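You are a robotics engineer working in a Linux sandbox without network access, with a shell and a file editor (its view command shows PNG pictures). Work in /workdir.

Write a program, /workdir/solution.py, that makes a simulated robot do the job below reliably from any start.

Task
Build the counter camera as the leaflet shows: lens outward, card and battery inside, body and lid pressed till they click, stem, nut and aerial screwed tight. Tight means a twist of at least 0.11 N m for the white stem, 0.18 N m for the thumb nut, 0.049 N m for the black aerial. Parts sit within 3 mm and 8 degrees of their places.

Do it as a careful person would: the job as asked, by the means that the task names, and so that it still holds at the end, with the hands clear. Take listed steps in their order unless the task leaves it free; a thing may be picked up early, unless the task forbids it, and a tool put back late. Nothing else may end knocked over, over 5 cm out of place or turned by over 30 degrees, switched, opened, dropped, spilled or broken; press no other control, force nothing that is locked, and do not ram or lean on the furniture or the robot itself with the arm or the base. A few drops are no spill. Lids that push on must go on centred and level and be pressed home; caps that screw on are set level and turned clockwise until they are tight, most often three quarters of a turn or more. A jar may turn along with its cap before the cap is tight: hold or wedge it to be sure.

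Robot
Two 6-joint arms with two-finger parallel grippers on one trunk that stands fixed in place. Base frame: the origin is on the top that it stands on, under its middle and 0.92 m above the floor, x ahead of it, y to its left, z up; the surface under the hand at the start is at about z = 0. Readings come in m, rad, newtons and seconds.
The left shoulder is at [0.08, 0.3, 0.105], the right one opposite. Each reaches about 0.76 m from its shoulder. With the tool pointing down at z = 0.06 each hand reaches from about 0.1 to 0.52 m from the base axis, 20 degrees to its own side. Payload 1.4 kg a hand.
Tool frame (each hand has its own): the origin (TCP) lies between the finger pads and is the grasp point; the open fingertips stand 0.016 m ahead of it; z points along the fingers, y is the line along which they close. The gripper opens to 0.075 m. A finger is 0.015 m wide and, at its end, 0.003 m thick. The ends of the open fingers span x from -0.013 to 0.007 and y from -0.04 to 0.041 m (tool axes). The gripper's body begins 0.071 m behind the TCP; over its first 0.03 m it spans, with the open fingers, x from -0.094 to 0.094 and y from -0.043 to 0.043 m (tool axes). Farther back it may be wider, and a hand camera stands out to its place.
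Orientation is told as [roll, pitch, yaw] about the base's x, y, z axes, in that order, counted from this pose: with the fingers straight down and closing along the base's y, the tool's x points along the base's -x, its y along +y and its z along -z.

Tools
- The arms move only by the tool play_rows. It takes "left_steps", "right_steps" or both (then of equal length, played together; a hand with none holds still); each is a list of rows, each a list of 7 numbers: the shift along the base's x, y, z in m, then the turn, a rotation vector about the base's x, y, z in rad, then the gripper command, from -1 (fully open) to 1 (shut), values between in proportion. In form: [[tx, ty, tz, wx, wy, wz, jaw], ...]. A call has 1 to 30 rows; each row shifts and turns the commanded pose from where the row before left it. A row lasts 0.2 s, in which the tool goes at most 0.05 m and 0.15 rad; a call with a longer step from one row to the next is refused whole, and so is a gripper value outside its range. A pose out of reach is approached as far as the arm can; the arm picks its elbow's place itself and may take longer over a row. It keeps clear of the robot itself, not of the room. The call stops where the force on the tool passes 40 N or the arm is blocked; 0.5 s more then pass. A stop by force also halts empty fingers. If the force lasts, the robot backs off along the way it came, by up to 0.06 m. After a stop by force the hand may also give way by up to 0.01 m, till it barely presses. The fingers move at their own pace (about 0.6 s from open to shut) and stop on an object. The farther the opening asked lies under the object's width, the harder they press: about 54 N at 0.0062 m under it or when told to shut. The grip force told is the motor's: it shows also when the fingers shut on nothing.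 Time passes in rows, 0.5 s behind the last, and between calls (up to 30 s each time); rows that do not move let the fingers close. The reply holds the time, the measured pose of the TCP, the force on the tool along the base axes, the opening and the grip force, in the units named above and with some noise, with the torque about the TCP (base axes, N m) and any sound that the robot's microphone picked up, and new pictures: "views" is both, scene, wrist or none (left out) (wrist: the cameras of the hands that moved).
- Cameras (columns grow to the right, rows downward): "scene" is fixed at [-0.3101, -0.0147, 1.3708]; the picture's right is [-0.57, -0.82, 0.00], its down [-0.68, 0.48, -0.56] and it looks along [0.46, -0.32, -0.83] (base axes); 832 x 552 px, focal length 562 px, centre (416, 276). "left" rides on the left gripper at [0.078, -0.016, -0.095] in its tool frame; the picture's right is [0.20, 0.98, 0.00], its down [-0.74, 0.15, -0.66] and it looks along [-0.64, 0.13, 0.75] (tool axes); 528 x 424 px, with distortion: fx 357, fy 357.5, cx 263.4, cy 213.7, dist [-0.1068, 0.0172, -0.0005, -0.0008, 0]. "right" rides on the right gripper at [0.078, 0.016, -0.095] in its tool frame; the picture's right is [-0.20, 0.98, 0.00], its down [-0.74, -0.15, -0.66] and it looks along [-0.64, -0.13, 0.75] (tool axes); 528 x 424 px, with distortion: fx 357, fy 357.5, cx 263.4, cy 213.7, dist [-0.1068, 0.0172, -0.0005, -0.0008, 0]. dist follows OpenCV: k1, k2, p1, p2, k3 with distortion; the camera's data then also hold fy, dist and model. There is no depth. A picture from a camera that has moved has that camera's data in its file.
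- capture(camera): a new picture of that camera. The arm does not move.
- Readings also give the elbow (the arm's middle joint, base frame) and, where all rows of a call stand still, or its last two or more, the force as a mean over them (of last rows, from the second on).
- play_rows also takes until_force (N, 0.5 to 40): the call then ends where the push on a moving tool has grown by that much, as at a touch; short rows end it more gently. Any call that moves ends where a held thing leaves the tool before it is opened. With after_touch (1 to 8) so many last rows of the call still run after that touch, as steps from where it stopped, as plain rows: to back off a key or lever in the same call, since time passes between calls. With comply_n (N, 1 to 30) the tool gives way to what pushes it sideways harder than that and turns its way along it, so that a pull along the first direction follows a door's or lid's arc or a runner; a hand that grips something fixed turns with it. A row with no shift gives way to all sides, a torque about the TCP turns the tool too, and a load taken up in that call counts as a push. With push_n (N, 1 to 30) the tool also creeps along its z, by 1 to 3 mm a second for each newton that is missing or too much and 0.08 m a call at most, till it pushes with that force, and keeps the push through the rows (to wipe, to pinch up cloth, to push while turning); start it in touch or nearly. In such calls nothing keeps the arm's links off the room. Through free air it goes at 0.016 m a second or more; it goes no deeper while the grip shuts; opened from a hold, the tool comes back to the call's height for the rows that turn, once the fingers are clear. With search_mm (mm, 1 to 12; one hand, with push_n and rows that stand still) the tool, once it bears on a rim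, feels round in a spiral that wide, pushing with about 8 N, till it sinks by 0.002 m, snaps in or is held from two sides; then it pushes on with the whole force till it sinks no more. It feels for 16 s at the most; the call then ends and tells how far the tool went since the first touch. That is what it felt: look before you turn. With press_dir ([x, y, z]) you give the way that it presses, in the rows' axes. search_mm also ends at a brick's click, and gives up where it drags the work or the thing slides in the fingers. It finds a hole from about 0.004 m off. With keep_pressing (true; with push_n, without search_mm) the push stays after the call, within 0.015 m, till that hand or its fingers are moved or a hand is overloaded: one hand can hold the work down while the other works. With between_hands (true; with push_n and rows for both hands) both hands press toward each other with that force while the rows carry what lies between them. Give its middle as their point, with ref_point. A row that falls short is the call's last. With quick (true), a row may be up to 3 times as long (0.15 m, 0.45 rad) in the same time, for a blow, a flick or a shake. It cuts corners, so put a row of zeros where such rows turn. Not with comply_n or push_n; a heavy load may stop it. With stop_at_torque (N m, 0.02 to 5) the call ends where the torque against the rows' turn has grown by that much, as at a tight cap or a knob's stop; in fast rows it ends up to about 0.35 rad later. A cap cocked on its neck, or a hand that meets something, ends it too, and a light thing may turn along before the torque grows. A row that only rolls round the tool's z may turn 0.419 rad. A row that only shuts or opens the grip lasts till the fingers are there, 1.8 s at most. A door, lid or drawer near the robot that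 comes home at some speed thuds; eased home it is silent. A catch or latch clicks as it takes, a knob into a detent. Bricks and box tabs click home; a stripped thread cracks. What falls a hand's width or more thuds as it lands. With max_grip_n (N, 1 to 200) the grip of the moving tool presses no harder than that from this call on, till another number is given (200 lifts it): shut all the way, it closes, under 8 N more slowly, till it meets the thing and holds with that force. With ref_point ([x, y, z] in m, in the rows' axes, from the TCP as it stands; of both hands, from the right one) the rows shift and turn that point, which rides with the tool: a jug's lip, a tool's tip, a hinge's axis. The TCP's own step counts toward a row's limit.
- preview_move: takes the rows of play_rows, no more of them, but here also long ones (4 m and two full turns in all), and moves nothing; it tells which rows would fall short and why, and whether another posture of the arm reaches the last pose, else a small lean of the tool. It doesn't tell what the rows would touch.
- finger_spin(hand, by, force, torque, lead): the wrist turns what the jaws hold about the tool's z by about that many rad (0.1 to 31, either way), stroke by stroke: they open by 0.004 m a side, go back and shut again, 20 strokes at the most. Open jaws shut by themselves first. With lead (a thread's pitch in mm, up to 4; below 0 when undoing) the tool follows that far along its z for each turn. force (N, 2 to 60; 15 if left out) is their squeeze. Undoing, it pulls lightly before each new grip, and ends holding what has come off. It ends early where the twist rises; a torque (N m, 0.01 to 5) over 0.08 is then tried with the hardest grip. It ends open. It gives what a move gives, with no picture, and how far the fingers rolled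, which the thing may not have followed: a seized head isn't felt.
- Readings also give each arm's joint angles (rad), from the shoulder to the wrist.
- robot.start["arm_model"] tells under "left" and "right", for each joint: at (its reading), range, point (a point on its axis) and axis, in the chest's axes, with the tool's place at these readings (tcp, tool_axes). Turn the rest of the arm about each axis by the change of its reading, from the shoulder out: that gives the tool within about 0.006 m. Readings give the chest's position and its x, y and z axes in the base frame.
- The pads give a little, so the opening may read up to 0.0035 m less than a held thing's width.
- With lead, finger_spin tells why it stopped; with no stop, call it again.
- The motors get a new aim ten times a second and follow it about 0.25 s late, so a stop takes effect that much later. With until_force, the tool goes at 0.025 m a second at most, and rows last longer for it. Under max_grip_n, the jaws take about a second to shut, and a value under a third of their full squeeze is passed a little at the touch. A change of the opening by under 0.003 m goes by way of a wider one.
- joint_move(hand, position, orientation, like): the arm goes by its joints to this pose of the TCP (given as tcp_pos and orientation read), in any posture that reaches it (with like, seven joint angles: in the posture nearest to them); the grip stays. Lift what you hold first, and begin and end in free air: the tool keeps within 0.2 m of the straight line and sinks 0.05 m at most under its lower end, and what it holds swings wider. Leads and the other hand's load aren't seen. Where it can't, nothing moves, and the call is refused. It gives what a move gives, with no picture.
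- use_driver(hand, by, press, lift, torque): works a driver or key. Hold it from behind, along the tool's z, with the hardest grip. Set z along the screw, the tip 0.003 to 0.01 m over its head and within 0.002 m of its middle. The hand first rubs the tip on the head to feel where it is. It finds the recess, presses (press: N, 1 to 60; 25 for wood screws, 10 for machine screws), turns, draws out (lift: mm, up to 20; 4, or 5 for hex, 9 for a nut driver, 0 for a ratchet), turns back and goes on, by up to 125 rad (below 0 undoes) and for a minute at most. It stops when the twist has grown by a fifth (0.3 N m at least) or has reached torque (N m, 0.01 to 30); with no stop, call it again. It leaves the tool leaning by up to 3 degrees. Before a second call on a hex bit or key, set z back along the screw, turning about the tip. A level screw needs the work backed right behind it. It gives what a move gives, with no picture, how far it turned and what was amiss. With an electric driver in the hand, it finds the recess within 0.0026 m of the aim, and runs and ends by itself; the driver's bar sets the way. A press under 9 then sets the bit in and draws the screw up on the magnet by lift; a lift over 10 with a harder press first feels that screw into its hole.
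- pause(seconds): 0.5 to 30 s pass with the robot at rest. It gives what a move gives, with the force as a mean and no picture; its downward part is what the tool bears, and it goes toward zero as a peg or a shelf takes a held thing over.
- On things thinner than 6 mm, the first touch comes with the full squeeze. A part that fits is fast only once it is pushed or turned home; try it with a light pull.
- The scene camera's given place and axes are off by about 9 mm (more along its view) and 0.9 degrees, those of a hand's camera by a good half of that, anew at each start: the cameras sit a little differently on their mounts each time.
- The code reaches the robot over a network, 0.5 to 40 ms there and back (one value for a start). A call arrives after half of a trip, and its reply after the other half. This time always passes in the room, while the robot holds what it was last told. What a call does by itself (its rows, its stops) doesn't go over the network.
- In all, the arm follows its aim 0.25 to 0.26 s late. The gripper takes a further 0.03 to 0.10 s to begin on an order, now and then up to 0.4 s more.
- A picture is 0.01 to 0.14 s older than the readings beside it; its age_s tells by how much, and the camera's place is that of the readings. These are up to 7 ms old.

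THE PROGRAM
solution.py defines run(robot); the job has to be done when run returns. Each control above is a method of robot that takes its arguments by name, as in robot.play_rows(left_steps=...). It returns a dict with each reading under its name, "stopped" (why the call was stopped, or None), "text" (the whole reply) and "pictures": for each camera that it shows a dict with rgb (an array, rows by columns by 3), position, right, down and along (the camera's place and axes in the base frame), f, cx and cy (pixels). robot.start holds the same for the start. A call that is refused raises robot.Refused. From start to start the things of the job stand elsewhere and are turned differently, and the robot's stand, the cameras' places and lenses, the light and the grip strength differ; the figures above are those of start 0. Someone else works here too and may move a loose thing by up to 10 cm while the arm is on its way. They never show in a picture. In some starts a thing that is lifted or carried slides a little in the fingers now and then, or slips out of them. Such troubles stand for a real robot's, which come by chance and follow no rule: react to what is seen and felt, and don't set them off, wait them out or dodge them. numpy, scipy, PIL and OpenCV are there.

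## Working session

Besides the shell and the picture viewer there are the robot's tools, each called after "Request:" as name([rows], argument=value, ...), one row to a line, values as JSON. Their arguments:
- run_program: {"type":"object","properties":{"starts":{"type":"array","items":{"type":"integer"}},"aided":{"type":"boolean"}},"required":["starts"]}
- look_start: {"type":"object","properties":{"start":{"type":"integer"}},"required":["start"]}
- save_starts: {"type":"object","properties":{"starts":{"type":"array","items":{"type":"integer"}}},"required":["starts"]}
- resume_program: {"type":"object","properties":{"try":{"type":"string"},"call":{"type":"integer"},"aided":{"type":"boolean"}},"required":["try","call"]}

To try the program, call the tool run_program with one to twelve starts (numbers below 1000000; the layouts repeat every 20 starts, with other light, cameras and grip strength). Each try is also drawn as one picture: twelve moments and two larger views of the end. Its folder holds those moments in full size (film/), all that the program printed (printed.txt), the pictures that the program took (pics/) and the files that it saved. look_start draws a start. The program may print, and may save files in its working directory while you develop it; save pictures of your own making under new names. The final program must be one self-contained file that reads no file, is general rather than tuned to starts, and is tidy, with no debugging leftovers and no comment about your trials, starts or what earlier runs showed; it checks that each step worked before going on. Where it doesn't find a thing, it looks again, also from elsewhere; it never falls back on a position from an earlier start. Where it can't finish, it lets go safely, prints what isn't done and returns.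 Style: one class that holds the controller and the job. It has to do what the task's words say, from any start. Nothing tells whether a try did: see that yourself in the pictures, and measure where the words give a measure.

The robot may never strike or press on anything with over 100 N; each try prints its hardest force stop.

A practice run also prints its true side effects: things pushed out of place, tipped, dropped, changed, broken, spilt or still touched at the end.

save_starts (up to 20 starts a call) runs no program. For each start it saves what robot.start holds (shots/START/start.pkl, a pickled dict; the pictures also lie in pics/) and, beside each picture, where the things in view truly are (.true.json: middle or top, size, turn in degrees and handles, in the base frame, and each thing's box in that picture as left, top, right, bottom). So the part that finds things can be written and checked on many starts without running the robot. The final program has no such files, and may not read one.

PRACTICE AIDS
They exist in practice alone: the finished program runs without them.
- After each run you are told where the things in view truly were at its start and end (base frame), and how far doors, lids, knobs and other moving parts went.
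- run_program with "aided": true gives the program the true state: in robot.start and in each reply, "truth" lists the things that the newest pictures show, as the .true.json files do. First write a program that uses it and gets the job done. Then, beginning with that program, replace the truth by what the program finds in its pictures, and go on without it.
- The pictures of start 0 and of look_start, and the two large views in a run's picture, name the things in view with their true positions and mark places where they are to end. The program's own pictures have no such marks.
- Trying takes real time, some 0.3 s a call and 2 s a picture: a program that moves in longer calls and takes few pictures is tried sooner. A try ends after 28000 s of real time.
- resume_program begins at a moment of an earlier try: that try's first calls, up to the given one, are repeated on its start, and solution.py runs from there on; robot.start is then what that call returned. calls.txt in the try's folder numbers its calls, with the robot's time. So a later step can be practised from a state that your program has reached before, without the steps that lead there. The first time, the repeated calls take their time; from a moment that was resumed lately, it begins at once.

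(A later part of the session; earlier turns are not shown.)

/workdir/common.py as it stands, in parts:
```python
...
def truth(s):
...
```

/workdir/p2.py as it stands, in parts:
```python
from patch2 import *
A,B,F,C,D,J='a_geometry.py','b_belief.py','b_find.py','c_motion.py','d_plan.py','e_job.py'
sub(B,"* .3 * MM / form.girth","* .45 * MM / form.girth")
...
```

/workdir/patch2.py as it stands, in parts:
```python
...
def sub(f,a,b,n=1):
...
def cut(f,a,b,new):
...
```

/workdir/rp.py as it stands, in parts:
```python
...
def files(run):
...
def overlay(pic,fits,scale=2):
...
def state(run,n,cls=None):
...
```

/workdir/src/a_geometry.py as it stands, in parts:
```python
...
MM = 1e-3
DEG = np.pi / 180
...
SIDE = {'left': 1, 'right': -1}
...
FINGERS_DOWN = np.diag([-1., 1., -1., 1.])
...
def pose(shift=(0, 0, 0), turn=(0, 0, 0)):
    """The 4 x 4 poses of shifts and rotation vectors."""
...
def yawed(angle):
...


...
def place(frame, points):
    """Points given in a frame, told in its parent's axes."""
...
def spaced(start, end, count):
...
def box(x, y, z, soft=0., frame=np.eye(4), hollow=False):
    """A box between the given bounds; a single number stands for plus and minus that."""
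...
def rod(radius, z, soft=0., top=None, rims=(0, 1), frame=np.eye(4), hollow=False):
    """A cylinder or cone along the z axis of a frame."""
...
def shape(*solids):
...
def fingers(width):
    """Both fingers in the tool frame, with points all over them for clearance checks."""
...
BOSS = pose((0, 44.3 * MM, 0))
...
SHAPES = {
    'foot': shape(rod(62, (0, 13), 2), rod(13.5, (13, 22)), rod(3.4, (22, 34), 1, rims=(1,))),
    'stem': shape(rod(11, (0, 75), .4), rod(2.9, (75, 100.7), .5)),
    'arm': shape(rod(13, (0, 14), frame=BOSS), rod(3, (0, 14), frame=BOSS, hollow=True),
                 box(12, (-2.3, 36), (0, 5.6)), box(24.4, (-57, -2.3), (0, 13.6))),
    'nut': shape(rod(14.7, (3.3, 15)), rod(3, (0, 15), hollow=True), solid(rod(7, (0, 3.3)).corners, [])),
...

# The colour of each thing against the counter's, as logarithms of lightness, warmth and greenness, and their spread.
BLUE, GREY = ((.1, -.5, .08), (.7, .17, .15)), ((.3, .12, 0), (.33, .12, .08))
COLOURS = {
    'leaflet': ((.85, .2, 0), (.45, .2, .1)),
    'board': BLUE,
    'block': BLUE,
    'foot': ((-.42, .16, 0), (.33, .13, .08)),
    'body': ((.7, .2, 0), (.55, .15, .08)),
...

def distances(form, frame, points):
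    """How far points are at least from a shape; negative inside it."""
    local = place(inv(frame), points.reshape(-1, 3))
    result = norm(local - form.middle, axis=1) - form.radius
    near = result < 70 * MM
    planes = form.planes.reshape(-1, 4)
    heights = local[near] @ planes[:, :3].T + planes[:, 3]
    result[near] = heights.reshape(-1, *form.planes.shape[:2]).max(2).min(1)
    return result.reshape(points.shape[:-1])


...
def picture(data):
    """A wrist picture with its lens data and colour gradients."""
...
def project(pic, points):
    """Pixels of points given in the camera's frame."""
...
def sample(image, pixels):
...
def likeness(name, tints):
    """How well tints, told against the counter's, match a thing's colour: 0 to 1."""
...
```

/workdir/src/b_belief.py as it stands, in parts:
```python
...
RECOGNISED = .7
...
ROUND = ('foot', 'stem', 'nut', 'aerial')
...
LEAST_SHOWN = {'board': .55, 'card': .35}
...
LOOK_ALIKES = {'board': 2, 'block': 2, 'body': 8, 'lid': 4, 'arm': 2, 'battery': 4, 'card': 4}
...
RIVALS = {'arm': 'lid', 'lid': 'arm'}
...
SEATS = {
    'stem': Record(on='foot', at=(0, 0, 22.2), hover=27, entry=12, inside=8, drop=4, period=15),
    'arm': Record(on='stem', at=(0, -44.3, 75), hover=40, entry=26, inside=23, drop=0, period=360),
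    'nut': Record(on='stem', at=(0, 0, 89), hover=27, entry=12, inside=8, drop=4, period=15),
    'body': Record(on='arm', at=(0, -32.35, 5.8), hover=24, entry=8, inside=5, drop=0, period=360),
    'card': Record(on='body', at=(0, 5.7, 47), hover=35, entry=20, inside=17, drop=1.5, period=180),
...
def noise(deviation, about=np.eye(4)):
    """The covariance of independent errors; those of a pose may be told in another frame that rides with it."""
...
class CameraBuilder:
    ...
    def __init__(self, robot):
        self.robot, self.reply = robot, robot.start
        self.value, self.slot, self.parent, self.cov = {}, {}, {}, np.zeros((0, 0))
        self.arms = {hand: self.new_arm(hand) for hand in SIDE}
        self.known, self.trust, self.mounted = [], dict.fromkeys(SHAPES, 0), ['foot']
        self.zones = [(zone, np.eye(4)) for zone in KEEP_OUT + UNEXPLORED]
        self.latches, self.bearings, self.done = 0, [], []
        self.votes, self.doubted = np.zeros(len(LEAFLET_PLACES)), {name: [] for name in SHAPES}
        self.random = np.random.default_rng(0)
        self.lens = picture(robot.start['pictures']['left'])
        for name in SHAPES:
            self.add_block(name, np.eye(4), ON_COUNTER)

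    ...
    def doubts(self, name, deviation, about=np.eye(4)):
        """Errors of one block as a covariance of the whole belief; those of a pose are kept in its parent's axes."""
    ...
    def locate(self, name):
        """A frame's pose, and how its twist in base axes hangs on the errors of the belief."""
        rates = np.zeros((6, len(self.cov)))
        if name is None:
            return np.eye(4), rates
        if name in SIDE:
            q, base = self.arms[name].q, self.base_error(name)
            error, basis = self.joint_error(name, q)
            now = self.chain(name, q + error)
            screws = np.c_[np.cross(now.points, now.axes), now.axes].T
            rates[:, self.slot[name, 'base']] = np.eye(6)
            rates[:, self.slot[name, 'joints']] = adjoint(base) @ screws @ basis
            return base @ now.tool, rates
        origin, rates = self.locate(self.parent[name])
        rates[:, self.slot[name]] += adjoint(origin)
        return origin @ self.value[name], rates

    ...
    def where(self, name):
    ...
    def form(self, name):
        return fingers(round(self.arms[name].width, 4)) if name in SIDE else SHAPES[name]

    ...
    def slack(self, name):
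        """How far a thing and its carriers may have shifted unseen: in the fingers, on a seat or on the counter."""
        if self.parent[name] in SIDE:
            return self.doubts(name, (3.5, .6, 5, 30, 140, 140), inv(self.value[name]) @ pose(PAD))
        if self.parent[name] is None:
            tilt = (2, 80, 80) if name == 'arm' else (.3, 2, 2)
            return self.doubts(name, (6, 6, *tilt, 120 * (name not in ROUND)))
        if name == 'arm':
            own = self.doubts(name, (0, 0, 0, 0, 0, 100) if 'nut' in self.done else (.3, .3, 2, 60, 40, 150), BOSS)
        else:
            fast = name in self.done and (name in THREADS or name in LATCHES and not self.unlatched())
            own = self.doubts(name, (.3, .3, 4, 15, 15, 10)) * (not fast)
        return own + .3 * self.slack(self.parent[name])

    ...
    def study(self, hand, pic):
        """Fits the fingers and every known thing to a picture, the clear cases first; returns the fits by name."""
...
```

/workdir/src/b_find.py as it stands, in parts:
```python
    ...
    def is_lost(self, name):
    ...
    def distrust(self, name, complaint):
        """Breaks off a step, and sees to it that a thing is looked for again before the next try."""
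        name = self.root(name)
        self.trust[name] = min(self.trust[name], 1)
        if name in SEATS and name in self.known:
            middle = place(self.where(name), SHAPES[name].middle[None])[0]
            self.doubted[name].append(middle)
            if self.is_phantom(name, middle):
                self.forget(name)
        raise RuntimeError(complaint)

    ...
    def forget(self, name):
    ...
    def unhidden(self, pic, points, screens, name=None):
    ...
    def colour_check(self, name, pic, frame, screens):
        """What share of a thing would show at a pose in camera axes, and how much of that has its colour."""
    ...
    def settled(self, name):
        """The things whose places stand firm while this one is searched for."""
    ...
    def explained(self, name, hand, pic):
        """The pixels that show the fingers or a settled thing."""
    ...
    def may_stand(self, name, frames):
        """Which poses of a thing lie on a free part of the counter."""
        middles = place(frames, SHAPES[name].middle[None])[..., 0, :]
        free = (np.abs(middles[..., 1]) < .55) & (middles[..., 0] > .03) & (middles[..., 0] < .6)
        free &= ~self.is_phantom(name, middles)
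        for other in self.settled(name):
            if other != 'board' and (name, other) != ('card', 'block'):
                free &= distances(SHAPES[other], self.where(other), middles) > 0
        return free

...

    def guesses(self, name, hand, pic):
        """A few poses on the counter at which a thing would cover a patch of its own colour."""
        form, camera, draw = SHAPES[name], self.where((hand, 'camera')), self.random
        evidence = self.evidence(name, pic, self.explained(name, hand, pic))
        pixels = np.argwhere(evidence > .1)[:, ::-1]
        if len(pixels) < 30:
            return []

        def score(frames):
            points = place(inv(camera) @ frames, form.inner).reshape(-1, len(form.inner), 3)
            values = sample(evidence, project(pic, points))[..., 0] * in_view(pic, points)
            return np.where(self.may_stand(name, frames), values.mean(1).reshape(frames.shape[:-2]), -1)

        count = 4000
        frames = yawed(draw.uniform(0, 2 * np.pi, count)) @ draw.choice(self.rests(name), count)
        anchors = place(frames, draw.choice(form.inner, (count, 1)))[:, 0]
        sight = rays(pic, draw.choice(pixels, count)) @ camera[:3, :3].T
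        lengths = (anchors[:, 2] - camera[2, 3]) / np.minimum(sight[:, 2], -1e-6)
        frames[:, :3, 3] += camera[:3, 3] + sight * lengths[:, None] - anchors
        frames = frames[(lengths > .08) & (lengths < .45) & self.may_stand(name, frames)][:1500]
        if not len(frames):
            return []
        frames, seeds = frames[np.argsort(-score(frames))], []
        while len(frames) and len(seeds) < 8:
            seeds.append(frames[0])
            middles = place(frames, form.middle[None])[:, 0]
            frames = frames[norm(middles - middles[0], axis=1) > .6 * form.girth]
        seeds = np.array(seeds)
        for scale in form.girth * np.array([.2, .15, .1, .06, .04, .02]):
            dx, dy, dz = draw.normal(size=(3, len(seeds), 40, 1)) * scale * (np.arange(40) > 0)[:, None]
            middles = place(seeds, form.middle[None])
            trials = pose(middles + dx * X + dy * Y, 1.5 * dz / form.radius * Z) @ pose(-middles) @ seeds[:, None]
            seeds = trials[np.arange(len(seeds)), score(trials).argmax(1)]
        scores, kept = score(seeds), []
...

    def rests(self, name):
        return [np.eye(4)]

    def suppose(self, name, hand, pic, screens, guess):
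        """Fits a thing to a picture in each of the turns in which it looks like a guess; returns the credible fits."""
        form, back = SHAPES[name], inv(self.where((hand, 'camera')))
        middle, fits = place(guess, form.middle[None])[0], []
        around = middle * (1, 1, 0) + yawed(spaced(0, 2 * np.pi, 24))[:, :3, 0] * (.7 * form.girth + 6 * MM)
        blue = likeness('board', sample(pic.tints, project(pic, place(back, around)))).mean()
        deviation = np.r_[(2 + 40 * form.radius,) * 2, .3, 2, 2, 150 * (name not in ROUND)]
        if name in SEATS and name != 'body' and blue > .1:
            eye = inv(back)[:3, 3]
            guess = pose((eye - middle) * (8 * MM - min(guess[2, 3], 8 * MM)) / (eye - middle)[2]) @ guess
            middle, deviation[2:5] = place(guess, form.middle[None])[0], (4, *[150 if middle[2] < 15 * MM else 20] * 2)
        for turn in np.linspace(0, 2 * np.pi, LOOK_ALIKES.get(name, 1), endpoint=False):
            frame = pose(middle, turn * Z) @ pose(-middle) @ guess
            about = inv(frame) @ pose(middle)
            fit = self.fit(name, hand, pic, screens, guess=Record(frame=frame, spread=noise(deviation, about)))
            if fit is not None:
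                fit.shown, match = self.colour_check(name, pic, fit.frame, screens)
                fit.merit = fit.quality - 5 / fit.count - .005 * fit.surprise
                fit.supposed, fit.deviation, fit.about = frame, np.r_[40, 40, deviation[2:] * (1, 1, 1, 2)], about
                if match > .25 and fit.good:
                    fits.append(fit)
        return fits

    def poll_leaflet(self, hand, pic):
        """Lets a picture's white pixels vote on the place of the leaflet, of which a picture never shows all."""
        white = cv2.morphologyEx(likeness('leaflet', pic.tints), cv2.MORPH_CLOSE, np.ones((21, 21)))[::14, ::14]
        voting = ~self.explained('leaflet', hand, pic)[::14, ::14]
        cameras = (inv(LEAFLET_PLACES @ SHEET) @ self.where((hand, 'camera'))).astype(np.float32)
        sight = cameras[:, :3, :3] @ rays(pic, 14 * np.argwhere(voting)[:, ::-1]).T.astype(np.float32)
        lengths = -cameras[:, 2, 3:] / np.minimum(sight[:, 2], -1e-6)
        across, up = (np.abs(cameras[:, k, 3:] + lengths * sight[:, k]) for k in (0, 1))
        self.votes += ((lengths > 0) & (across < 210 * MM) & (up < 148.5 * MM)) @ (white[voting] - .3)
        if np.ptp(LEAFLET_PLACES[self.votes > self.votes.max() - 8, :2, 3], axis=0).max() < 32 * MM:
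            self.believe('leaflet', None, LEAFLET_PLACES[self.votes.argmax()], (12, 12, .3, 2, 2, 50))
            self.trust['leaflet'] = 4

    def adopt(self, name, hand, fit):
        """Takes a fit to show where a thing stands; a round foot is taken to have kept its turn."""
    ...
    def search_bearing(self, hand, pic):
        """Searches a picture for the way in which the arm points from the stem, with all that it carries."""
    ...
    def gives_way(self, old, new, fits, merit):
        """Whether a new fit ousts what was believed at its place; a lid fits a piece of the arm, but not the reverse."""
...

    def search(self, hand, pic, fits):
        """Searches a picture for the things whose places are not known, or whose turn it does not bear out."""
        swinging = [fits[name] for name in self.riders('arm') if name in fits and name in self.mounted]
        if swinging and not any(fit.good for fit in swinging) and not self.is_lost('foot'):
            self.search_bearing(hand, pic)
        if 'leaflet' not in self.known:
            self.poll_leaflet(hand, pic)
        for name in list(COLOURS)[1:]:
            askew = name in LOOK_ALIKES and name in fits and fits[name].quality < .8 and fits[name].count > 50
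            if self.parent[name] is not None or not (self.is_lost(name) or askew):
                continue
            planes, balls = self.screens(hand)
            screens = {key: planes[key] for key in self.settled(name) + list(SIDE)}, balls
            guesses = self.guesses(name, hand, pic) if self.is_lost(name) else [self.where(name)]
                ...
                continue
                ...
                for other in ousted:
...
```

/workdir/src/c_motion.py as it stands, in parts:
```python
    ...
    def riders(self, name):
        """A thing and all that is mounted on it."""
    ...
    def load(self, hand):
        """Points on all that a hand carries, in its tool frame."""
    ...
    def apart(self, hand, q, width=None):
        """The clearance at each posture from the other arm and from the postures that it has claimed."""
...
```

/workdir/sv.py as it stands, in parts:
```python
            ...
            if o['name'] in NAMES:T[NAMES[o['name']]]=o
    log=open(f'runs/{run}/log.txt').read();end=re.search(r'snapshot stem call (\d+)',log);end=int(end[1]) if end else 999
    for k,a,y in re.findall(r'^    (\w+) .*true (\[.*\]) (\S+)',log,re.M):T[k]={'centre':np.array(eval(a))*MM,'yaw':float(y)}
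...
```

View /workdir/v/m.png

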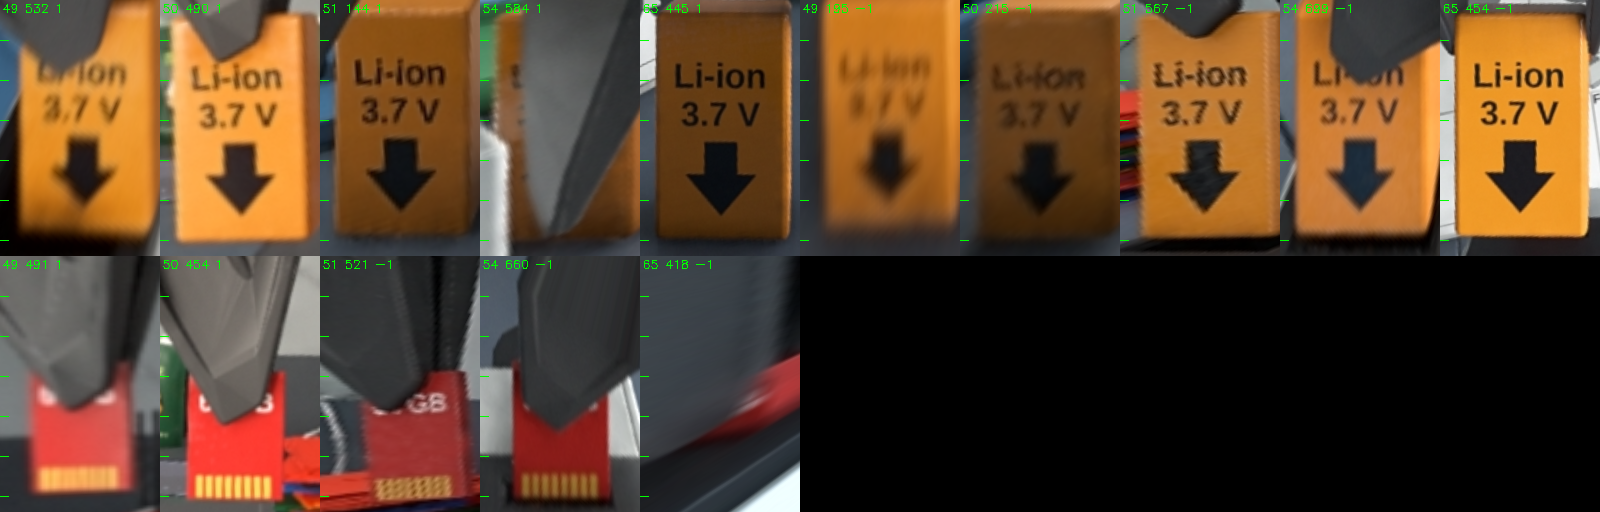

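```bash
cd /workdir; export OMP_NUM_THREADS=1; cat > p1.py <<'EOF'
from patch2 import *
A,B,F,C,D,E='a_geometry.py','b_belief.py','b_find.py','c_motion.py','d_plan.py','e_job.py'
sub(A,"""# The colour of each thing against""","""# The shapes of fallen parts, with the rims that tell which way up they lie.
FALLEN_SHAPES = {**SHAPES, **{name: shape(*SHAPES[name].solids, *rims) for name, rims in {
    'arm': [box(20.4, (-53, -6.3), (6, 13.6), hollow=True), rod(3, (-14, 0), frame=BOSS @ FINGERS_DOWN, hollow=True)],
    'nut': [rod(radius, (-3, 0), frame=FINGERS_DOWN, hollow=True) for radius in (3, 7)],
    'lid': [box(24.7, 21.3, (-20, 0), frame=FINGERS_DOWN, hollow=True)],
}.items()}}
# Marks near the lower ends of parts, on both faces: where they are, and whether they are light or dark.
MARKS = {'battery': (spaced((0, 9, 11), (0, 9, 22), 8) * MM, -1), 'card': (spaced((-8, 1, 3.5), (8, 1, 3.5), 12) * MM, 2)}
# The turns, in degrees, that bring parts into the ways in which they may lie after a fall.
TUMBLES = {
    'stem': [90 * X],
    'arm': [180 * X],
    'nut': [90 * X, 180 * X],
    'body': [-90 * X, 90 * X, -90 * Y, 90 * Y, 180 * X],
    'card': [90 * X, 90 * Y],
    'battery': [90 * X, 90 * Y, 180 * X],
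    'lid': [90 * X, 90 * Y, 180 * X],
    'aerial': [90 * X],
}

# The colour of each thing against""")
sub(A,"""def distances(form, frame, points):""","""def middle_of(name, frames):
    return place(frames, SHAPES[name].middle[None])[..., 0, :]


def grounded(name, frame):
    \"\"\"A thing's pose, shifted so that it rests on the counter with its middle over the origin.\"\"\"
    return pose(-np.r_[middle_of(name, frame)[:2], place(frame, SHAPES[name].corners)[:, 2].min()]) @ frame


def level_axes(name, frame):
    \"\"\"The counter's axes in the middle of a thing at a pose, told in its own frame.\"\"\"
    return inv(frame) @ pose(middle_of(name, frame))


def distances(form, frame, points):""")
sub(B,"""        self.latches, self.bearings, self.done = 0, [], []""","""        self.latches, self.bearings, self.done, self.fallen = 0, [], [], set()""")
sub(B,"""        return fingers(round(self.arms[name].width, 4)) if name in SIDE else SHAPES[name]""","""        if name in SIDE:
            return fingers(round(self.arms[name].width, 4))
        return (FALLEN_SHAPES if name in self.fallen else SHAPES)[name]""")
sub(B,"""        if self.parent[name] is None:
            tilt""","""        if name in self.fallen:
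            return self.doubts(name, (6, 6, 3, 120, 120, 120), level_axes(name, self.value[name]))
        if self.parent[name] is None:
            tilt""")
sub(F,"""            middle = place(self.where(name), SHAPES[name].middle[None])[0]
""","""            middle = middle_of(name, self.where(name))
""")
sub(F,"""        middles = place(frames, SHAPES[name].middle[None])[..., 0, :]
""","""        middles = middle_of(name, frames)
""")
sub(F,"""            if other != 'board' and (name, other) != ('card', 'block'):""","""            if other != 'board' and (name, other) != ('card', 'block') and name not in self.fallen:""")
sub(F,"""    def guesses(self, name, hand, pic):
        \"\"\"A few poses on the counter at which a thing would cover a patch of its own colour.\"\"\"
        form, camera, draw = SHAPES[name], self.where((hand, 'camera')), self.random
        evidence = self.evidence(name, pic, self.explained(name, hand, pic))
""","""    def guesses(self, name, hand, pic, evidence, rest):
        \"\"\"A few poses on the counter at which a thing that rests in a certain way would cover a patch of its colour.\"\"\"
        form, camera, draw = SHAPES[name], self.where((hand, 'camera')), self.random
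""")
sub(F,"@ draw.choice(self.rests(name), count)","@ rest")
sub(F,"middles = place(frames, form.middle[None])[:, 0]","middles = middle_of(name, frames)")
cut(F,"    def rests(self, name):","    def poll_leaflet",'''    def rests(self, name):
        """The ways in which a thing may rest on the counter."""
        turns = TUMBLES[name] if name in self.fallen else []
        return [np.eye(4)] + [grounded(name, pose(turn=turn * DEG)) for turn in turns]

    def supposition(self, name, hand, pic, guess):
        """A guess at a pose with its deviations, allowing for a part that stands on the board or leans on something."""
        form, eye, middle = SHAPES[name], self.where((hand, 'camera')), middle_of(name, guess)
        around = middle * (1, 1, 0) + yawed(spaced(0, 2 * np.pi, 24))[:, :3, 0] * (.7 * form.girth + 6 * MM)
        blue = likeness('board', sample(pic.tints, project(pic, place(inv(eye), around)))).mean()
        deviation, rise = np.r_[(2 + 40 * form.radius,) * 2, .3, 2, 2, 150 * (name not in ROUND)], 0
        if name in self.fallen:
            deviation, rise = np.array([6, 6, 4, 160, 160, 200.]), 2 * MM
        elif name in SEATS and name != 'body' and blue > .1:
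            rise = 8 * MM - min(guess[2, 3], 8 * MM)
            deviation[2:5] = 4, *[150 if middle[2] + rise < 15 * MM else 20] * 2
        sight = eye[:3, 3] - middle
        return pose(sight * rise / sight[2]) @ guess, deviation

    def suppose(self, name, hand, pic, screens, guess):
        """Fits a thing to a picture in each of the turns in which it looks like a guess; returns the credible fits."""
        guess, deviation = self.supposition(name, hand, pic, guess)
        middle, fits = middle_of(name, guess), []
        for turn in np.linspace(0, 2 * np.pi, max(LOOK_ALIKES.get(name, 1), 4 * (name in self.fallen)), endpoint=False):
            frame = pose(middle, turn * Z) @ pose(-middle) @ guess
            about = level_axes(name, frame)
            fit = self.fit(name, hand, pic, screens, guess=Record(frame=frame, spread=noise(deviation, about)))
            if fit is not None:
                fit.shown, match = self.colour_check(name, pic, fit.frame, screens)
                fit.merit = fit.quality - 5 / fit.count - .005 * fit.surprise
                fit.supposed, fit.deviation, fit.about = frame, np.r_[40, 40, deviation[2:] * (1, 1, 1, 2)], about
                if match > .25 and fit.good:
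                    fits.append(fit)
        return fits

    def support(self, name, pic, screens, fit):
        """How much of a picture speaks for a fit of a fallen part: its outline, and the mark that tells its ends apart."""
        contrast = 0
        if name in MARKS:
            spots, lightness = MARKS[name]
            face = inv(fit.frame)[1, 3]
            spots = spots * (1, np.sign(face), 1)
            ends = [self.unhidden(pic, place(fit.frame, points), screens, name)
                    for points in (spots, spots * (1, 1, -1) + 2 * SHAPES[name].middle)]
            if min(map(len, ends)) > 3 and abs(face) > .3 * norm(fit.frame[:3, 3]):
                marked, plain = (sample(pic.tints, project(pic, points))[:, 0].mean() for points in ends)
                contrast = np.clip(lightness * (marked - plain), -.5, .5)
        return fit.count * (fit.quality - .5 - .005 * fit.surprise) * (1 + contrast)

''')
cut(F,"    def search(self, hand, pic, fits):",None,'''    def candidates(self, name, hand, pic, screens):
        """The credible fits of a thing to a picture: anywhere if it is lost or has fallen, else at its place."""
        guesses = [self.where(name)]
        if self.is_lost(name) or name in self.fallen:
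            evidence = self.evidence(name, pic, self.explained(name, hand, pic))
            guesses = [guess for rest in self.rests(name) for guess in self.guesses(name, hand, pic, evidence, rest)]
        return [fit for guess in guesses for fit in self.suppose(name, hand, pic, screens, guess)]

    def search_for(self, name, hand, pic, fits):
        """Takes a thing to be where it fits a picture best, unless a better belief stands against that."""
        planes, balls = self.screens(hand)
        screens = {key: planes[key] for key in self.settled(name) + list(SIDE)}, balls
        found = [fit for fit in self.candidates(name, hand, pic, screens) if fit.merit > RECOGNISED - .05]
        support = functools.partial(self.support, name, pic, screens)
        best = max(found, key=support if name in self.fallen else lambda fit: fit.merit, default=None)
        if best is None or best.shown < LEAST_SHOWN.get(name, .75):
            return
        points = place(self.where((hand, 'camera')) @ best.frame, SHAPES[name].inner)
        ousted = [other for other in (name, RIVALS.get(name))
                  if other in self.known and distances(SHAPES[other], self.where(other), points).min() < 0]
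        if name in self.fallen and not self.is_lost(name):
            if name in ousted and name in fits and support(best) > 1.2 * support(fits[name]) + 2:
                self.adopt(name, hand, best)
        elif all(self.gives_way(other, name, fits, best.merit) for other in ousted):
            for other in ousted:
                self.forget(other)
            self.adopt(name, hand, best)

    def search(self, hand, pic, fits):
        """Searches a picture for the things whose places are not known, or whose turn it does not bear out."""
        swinging = [fits[name] for name in self.riders('arm') if name in fits and name in self.mounted]
        if swinging and not any(fit.good for fit in swinging) and not self.is_lost('foot'):
            self.search_bearing(hand, pic)
        if 'leaflet' not in self.known:
            self.poll_leaflet(hand, pic)
        for name in list(COLOURS)[1:]:
            askew = name in LOOK_ALIKES and name in fits and fits[name].quality < .8 and fits[name].count > 50
            if self.parent[name] is None and (self.is_lost(name) or askew or name in self.fallen):
                self.search_for(name, hand, pic, fits)
''')
EOF
python3 p1.py; sh mk.sh
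cat > t2.py <<'EOF'
from rp import *
import sys
ims=[];only=sys.argv[1:]
for run in ['029_start49','029_start53','029_start65']:
    for l in open(f'runs/{run}/log.txt'):
        if l.startswith('SEE'):
            _,n,name=l.split();n=int(n)
            if n not in files(run) or (only and name not in only):continue
            c=state(run,n);h,d=load(run,n);pic=picture(d);o=c.truth[name];c.fallen={name}
            fits=c.study(h,pic);t=time.time()
            planes,balls=c.screens(h);sc={k:planes[k] for k in c.settled(name)+list(SIDE)},balls
            found=c.candidates(name,h,pic,sc);found.sort(key=lambda f:-c.support(name,pic,sc,f)*(f.merit>.65)-f.merit)
            cam=c.where((h,'camera'));s=f'{run[-2:]} {n} {name} true {np.array(o["centre"])*1e3} t{o["tilt"]} {time.time()-t:.0f}s'
            seen=[]
            for f in found:
                T=cam@f.frame
                if any(T[:3,2]@U[:3,2]>.9 and norm(middle_of(name,T)-middle_of(name,U))<.01 and (name in ROUND or abs(T[:3,0]@U[:3,0])>.9) for U in seen):continue
                seen.append(T)
                if len(seen)<4:s+='\n     %s t%.0f z%s n%d q%.2f m%.2f sup%.1f sh%.1f'%((middle_of(name,T)-o['centre'])*1e3,np.arccos(T[2,2])/DEG,T[:2,2],f.count,f.quality,f.merit,c.support(name,pic,sc,f),f.shown)
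            print(s)
            p=project(pic,place(inv(cam),np.array([o['centre']])))[0].astype(int).clip(0,(527,423))
            im=overlay(pic,found[:1],1)[::-1,::-1] if 0 else overlay(pic,found[:1],2)[::-1,::-1]
            im=np.pad(im,((130,130),(130,130),(0,0)))[2*p[1]:2*p[1]+260,2*p[0]:2*p[0]+260].copy();cv2.putText(im,f'{run[-2:]} {n} {name} {o["tilt"]}',(2,12),0,.4,(0,255,0));ims.append((name,im))
ims=[i for _,i in sorted(ims,key=lambda a:a[0])];ims+=[ims[0]*0]*(-len(ims)%7)
cv2.imwrite('v/m%s.png'%(only[0] if only else ''),np.vstack([np.hstack(ims[i:i+7]) for i in range(0,len(ims),7)]))
EOF
python3 t2.py card lid nut > /tmp/a.txt & python3 t2.py stem aerial arm body battery > /tmp/b.txt; wait; cat /tmp/a.txt /tmp/b.txt
```

```text
49 55 card true [307.  92.   1.] t90 1s
     [-6.9 -2.  -2.1] t92 z[ 0.8 -0.6] n45 q0.93 m0.82 sup29.5 sh1.0
     [-9.7  1.1  2.6] t17 z[0.3 0. ] n46 q0.90 m0.74 sup18.8 sh1.0
     [-6.9 -2.  -2.1] t88 z[-0.8  0.6] n46 q0.93 m0.82 sup9.8 sh1.0
49 57 card true [307.  92.   1.] t90 2s
     [-6.8 -2.4 -2.8] t92 z[ 0.8 -0.6] n45 q0.97 m0.86 sup32.4 sh1.0
     [-6.5 -1.2 -6.6] t73 z[0.4 0.9] n45 q0.82 m0.66 sup18.4 sh1.0
     [-7.6 -1.6 -2. ] t27 z[ 0.4 -0.1] n46 q0.90 m0.70 sup17.9 sh1.0
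49 72 lid true [377.  -3.  25.] t90 4s
49 74 lid true [377.  -3.  25.] t90 4s
     [-16.4   3.9   8.5] t92 z[-0.2  1. ] n87 q0.81 m0.70 sup22.8 sh1.0
     [-9.  -0.   0.6] t89 z[-0.2  1. ] n87 q0.84 m0.69 sup21.5 sh1.0
     [-1.2 -5.1 -5.3] t96 z[-0.2  1. ] n87 q0.75 m0.62 sup15.5 sh1.0
49 90 nut true [122. 264.   8.] t180 1s
     [-6.9  2.5 -4.5] t178 z[-0. -0.] n61 q0.89 m0.80 sup23.7 sh1.0
     [-6.5 -0.4 -3.9] t8 z[-0.   0.1] n52 q0.77 m0.67 sup13.7 sh1.0
     [-7.3  3.5 -6.1] t80 z[ 0.2 -1. ] n52 q0.77 m0.64 sup12.2 sh1.0
49 92 nut true [122. 264.   8.] t180 2s
     [-7.9  3.7 -6.1] t178 z[-0. -0.] n62 q0.90 m0.81 sup24.2 sh1.0
     [-7.5  2.2 -7.9] t4 z[0.  0.1] n52 q0.78 m0.66 sup13.6 sh1.0
     [-55.7  73.1   8.3] t90 z[-0.9 -0.4] n54 q0.62 m0.52 sup6.3 sh1.0
53 53 card true [279. 195.  12.] t90 2s
     [-5.2 -0.5  0.7] t89 z[0.4 0.9] n43 q0.93 m0.81 sup18.5 sh1.0
     [-5.3 -0.5  0.7] t91 z[-0.4 -0.9] n43 q0.93 m0.81 sup18.5 sh1.0
     [-6.5 -0.9  7.7] t14 z[ 0.1 -0.2] n40 q0.94 m0.80 sup17.2 sh1.0
53 55 card true [279. 195.  12.] t90 1s
     [-4.3 -1.3  2.2] t90 z[-0.4 -0.9] n24 q1.00 m0.76 sup11.3 sh1.0
     [-5.2 -0.8  5.5] t89 z[0.4 0.9] n43 q0.77 m0.62 sup10.3 sh1.0
     [-0.8 -3.7 10. ] t3 z[-0.  -0.1] n42 q0.71 m0.59 sup8.6 sh1.0
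53 71 lid true [201. 222.  25.] t90 2s
     [271.3  46.8   7.8] t90 z[0. 1.] n71 q1.00 m0.91 sup34.0 sh0.0
     [275.1  48.5   4. ] t90 z[ 0.1 -1. ] n58 q1.00 m0.90 sup28.4 sh0.0
     [271.2  46.7   7.5] t90 z[-0. -1.] n48 q1.00 m0.88 sup23.0 sh0.0
53 73 lid true [201. 222.  25.] t90 9s
     [-5.  -1.   1.6] t90 z[ 0.4 -0.9] n126 q0.84 m0.80 sup43.1 sh1.0
     [-4.9 -0.9  1.7] t90 z[-0.4  0.9] n87 q0.88 m0.82 sup33.0 sh1.0
     [-1.8 -3.5 -1.8] t82 z[ 0.4 -0.9] n107 q0.78 m0.71 sup27.4 sh1.0
53 90 nut true [451. -89.  36.] t90 1s
53 92 nut true [451. -89.  36.] t90 1s
65 43 card true [358.  89.  10.] t65 2s
     [-8.6  4.9  0.1] t85 z[-0.8  0.6] n21 q1.00 m0.71 sup14.4 sh0.5
     [-9.9  6.5  2.8] t96 z[ 0.8 -0.6] n26 q0.83 m0.61 sup4.0 sh0.9
     [-11.3   7.9   0.5] t32 z[ 0.5 -0.3] n24 q0.77 m0.49 sup4.7 sh0.5
65 45 card true [358.  89.  10.] t65 2s
     [-6.2  3.2  2.4] t68 z[-0.7  0.6] n38 q0.87 m0.69 sup18.7 sh1.0
     [-6.   3.1  1.9] t112 z[ 0.7 -0.6] n39 q0.84 m0.66 sup5.6 sh1.0
     [-9.1  6.4  2.7] t16 z[ 0.1 -0.3] n28 q0.75 m0.55 sup6.5 sh0.6
65 61 lid true [198. -73.  22.] t23 4s
     [201.1  13.7  -7.3] t12 z[ 0.2 -0.1] n25 q0.87 m0.58 sup7.1 sh0.1
65 63 lid true [198. -73.  22.] t23 5s
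     [-2.7  0.7 -0.4] t23 z[-0.4  0.2] n87 q0.94 m0.79 sup30.4 sh0.9
     [-3.7  5.6 -5.3] t18 z[-0.2  0.2] n71 q0.74 m0.62 sup13.6 sh0.9
     [222.  202.   -5.9] t146 z[-0.6 -0. ] n71 q0.66 m0.52 sup6.4 sh1.0
65 79 nut true [283.  12.   8.] t180 1s
     [-1.9  3.2 -3.2] t178 z[-0. -0.] n62 q0.93 m0.84 sup26.3 sh1.0
     [-2.   3.2 -6.7] t3 z[0.1 0. ] n51 q0.82 m0.71 sup16.0 sh1.0
     [-1.6  3.7 -4.4] t95 z[-0.5 -0.9] n52 q0.79 m0.65 sup12.9 sh1.0
65 81 nut true [283.  12.   8.] t180 1s
     [-1.6  2.9 -3.3] t179 z[-0. -0.] n62 q0.95 m0.86 sup27.6 sh1.0
     [-2.1  2.3 -6. ] t4 z[0. 0.] n51 q0.82 m0.71 sup15.8 sh1.0
     [-1.2  3.4 -4.4] t90 z[-0.6 -0.8] n51 q0.81 m0.67 sup14.0 sh1.0
49 124 body true [ 156. -134.   37.] t65 30s
     [-8.7  0.9  0.6] t65 z[ 0.7 -0.6] n202 q0.82 m0.67 sup38.9 sh1.0
     [ 215.4 -119.1    6. ] t9 z[-0.1 -0.1] n40 q0.95 m0.72 sup14.0 sh0.1
     [ 207.1 -111.2    4.1] t7 z[0.1 0.1] n38 q0.84 m0.67 sup11.4 sh0.2
49 126 body true [ 156. -134.   37.] t65 39s
     [-8.5  1.2  0.1] t65 z[ 0.7 -0.6] n190 q0.81 m0.67 sup37.4 sh1.0
     [ 201.2 -110.1    5. ] t10 z[-0.1 -0.2] n36 q0.94 m0.75 sup13.9 sh0.0
     [ 204.4 -108.7   12.4] t12 z[ 0.2 -0.1] n36 q0.89 m0.64 sup10.2 sh0.0
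49 143 aerial true [ 467. -261.   13.] t102 4s
     [ 3.3 -3.7 -7.8] t99 z[-0.6  0.8] n65 q0.73 m0.64 sup14.5 sh0.8
     [-36.4 -34.5   3.8] t76 z[-1.  0.] n82 q0.57 m0.49 sup3.9 sh1.0
     [-24.2 -36.2 -12.6] t87 z[1.  0.1] n82 q0.56 m0.48 sup3.3 sh1.0
49 145 aerial true [ 467. -261.   13.] t102 4s
     [  7.7   3.9 -18.9] t99 z[-0.6  0.8] n54 q0.80 m0.69 sup15.2 sh0.5
49 161 stem true [435. -92.  11.] t90 3s
     [-10.2  -0.5  -0.6] t91 z[-0.1 -1. ] n99 q0.84 m0.79 sup33.8 sh1.0
     [-9.5 24.2  1.5] t90 z[0.1 1. ] n89 q0.71 m0.66 sup18.9 sh1.0
49 163 stem true [435. -92.  11.] t90 5s
     [-11.3  -3.4   3. ] t90 z[-0.1 -1. ] n99 q0.79 m0.74 sup29.1 sh1.0
     [-9.8 16.   3.7] t103 z[0.2 1. ] n83 q0.68 m0.61 sup13.9 sh1.0
53 120 body true [396. -34.  36.] t0 26s
     [167.8 -84.3  13.7] t160 z[-0.3 -0. ] n141 q0.56 m0.49 sup3.6 sh0.4
     [199.7 -87.5  18.6] t13 z[-0.2 -0.1] n30 q0.64 m0.44 sup3.1 sh0.0
53 122 body true [396. -34.  36.] t0 19s
53 139 aerial true [160. -90.   7.] t90 3s
     [35.3 42.6 -1.1] t94 z[0.7 0.7] n41 q0.66 m0.53 sup6.2 sh0.4
     [270.1 103.3   7.8] t117 z[0.9 0.2] n62 q0.70 m0.53 sup6.7 sh0.7
     [264.4 105.3   8.6] t92 z[-0.7  0.7] n59 q0.59 m0.50 sup4.8 sh0.7
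53 141 aerial true [160. -90.   7.] t90 3s
     [58.1 64.2 39.8] t9 z[-0.  -0.1] n18 q0.83 m0.54 sup5.8 sh0.2
53 156 stem true [349. -92.  11.] t90 3s
     [-5.4 -1.6  3.4] t89 z[-1.   0.2] n44 q1.00 m0.88 sup21.8 sh0.7
     [43.9 27.1 41.6] t9 z[ 0.1 -0.1] n34 q0.80 m0.64 sup9.9 sh0.5
     [19.7 -7.2  3.1] t91 z[ 1.  -0.2] n68 q0.65 m0.57 sup9.8 sh0.8
53 158 stem true [349. -92.  11.] t90 1s
     [-4.2 -1.3  2.1] t92 z[-1.   0.2] n50 q0.98 m0.88 sup23.9 sh0.8
     [20.7 -7.7  3.2] t88 z[ 1.  -0.2] n81 q0.67 m0.59 sup12.6 sh0.9
53 174 battery true [313.  97.  29.] t0 2s
     [-5.2 -0.1  0.6] t180 z[-0. -0.] n43 q0.99 m0.88 sup10.6 sh0.7
     [-4.6 -4.4  9.9] t170 z[-0.   0.2] n38 q0.77 m0.60 sup8.1 sh0.7
     [-4.7 -5.2  9.7] t9 z[ 0.  -0.2] n41 q0.73 m0.58 sup8.4 sh0.6
53 178 battery true [313.  97.  29.] t0 2s
     [-5.4 -0.2  0.2] t0 z[0. 0.] n71 q1.00 m0.93 sup53.2 sh1.0
     [-5.4 -0.2  0.2] t180 z[-0. -0.] n71 q1.00 m0.93 sup17.8 sh1.0
     [-5.2 -7.8 10.7] t173 z[-0.   0.1] n65 q0.73 m0.57 sup8.8 sh1.0
65 98 arm true [183.  62.   7.] t0 4s
     [-4.2  0.5 -0.6] t1 z[0. 0.] n189 q0.87 m0.84 sup69.2 sh1.0
     [-3.3 -1.7 -6.7] t174 z[ 0.1 -0.1] n164 q0.75 m0.70 sup37.1 sh1.0
65 100 arm true [183.  62.   7.] t0 5s
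     [-4.   0.1 -0.9] t1 z[0. 0.] n175 q0.81 m0.77 sup53.0 sh1.0
     [-3.9  0.4 -0.9] t179 z[0. 0.] n148 q0.76 m0.72 sup38.1 sh0.9
65 118 body true [ 388. -147.   28.] t90 28s
     [-5.3  0.3  0.5] t90 z[-0.2 -1. ] n311 q0.77 m0.68 sup61.4 sh1.0
     [-4.8  2.1  0.5] t93 z[0.1 1. ] n292 q0.59 m0.56 sup21.2 sh1.0
     [-2.9  2.6 -1.8] t3 z[-0. -0.] n304 q0.56 m0.50 sup3.5 sh1.0
65 120 body true [ 388. -147.   28.] t90 17s
     [-5.4 -0.2  0.9] t90 z[-0.2 -1. ] n312 q0.77 m0.70 sup66.2 sh1.0
     [-5.4  1.2  1.5] t93 z[0.2 1. ] n291 q0.69 m0.66 sup53.0 sh1.0
     [-3.6  1.9 -0.7] t3 z[-0. -0.] n300 q0.63 m0.55 sup20.4 sh1.0
65 141 aerial true [359. -76.   7.] t90 5s
     [ 57.2 -84.6 -12.4] t70 z[-0.9  0. ] n82 q0.72 m0.59 sup12.3 sh1.0
     [  31.3 -118.3   32.4] t17 z[-0.2 -0.2] n82 q0.67 m0.58 sup11.9 sh1.0
     [ 35.4 -91.9  13.1] t105 z[1. 0.] n82 q0.60 m0.49 sup4.3 sh1.0
65 143 aerial true [359. -76.   7.] t90 5s
     [  1.5   9.7 -12.7] t86 z[0.2 1. ] n82 q0.97 m0.90 sup37.8 sh1.0
     [-3.   1.6 -1.8] t89 z[-0.2 -1. ] n82 q0.75 m0.69 sup20.8 sh1.0
     [ 51.6 -81.6  -7.3] t71 z[-0.9  0. ] n82 q0.68 m0.55 sup9.2 sh1.0
65 159 stem true [406. 128.  11.] t90 5s
     [-5.7  1.7  1.5] t91 z[ 0.9 -0.5] n55 q0.89 m0.80 sup21.3 sh0.6
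     [-28.2  13.9   2.3] t88 z[-0.9  0.5] n35 q1.00 m0.85 sup17.3 sh0.6
65 161 stem true [406. 128.  11.] t90 7s
     [-4.8  2.4  0.7] t91 z[ 0.9 -0.5] n86 q0.90 m0.84 sup34.8 sh1.0
     [-27.7  15.    2. ] t88 z[-0.9  0.5] n92 q0.76 m0.70 sup23.4 sh1.0
```

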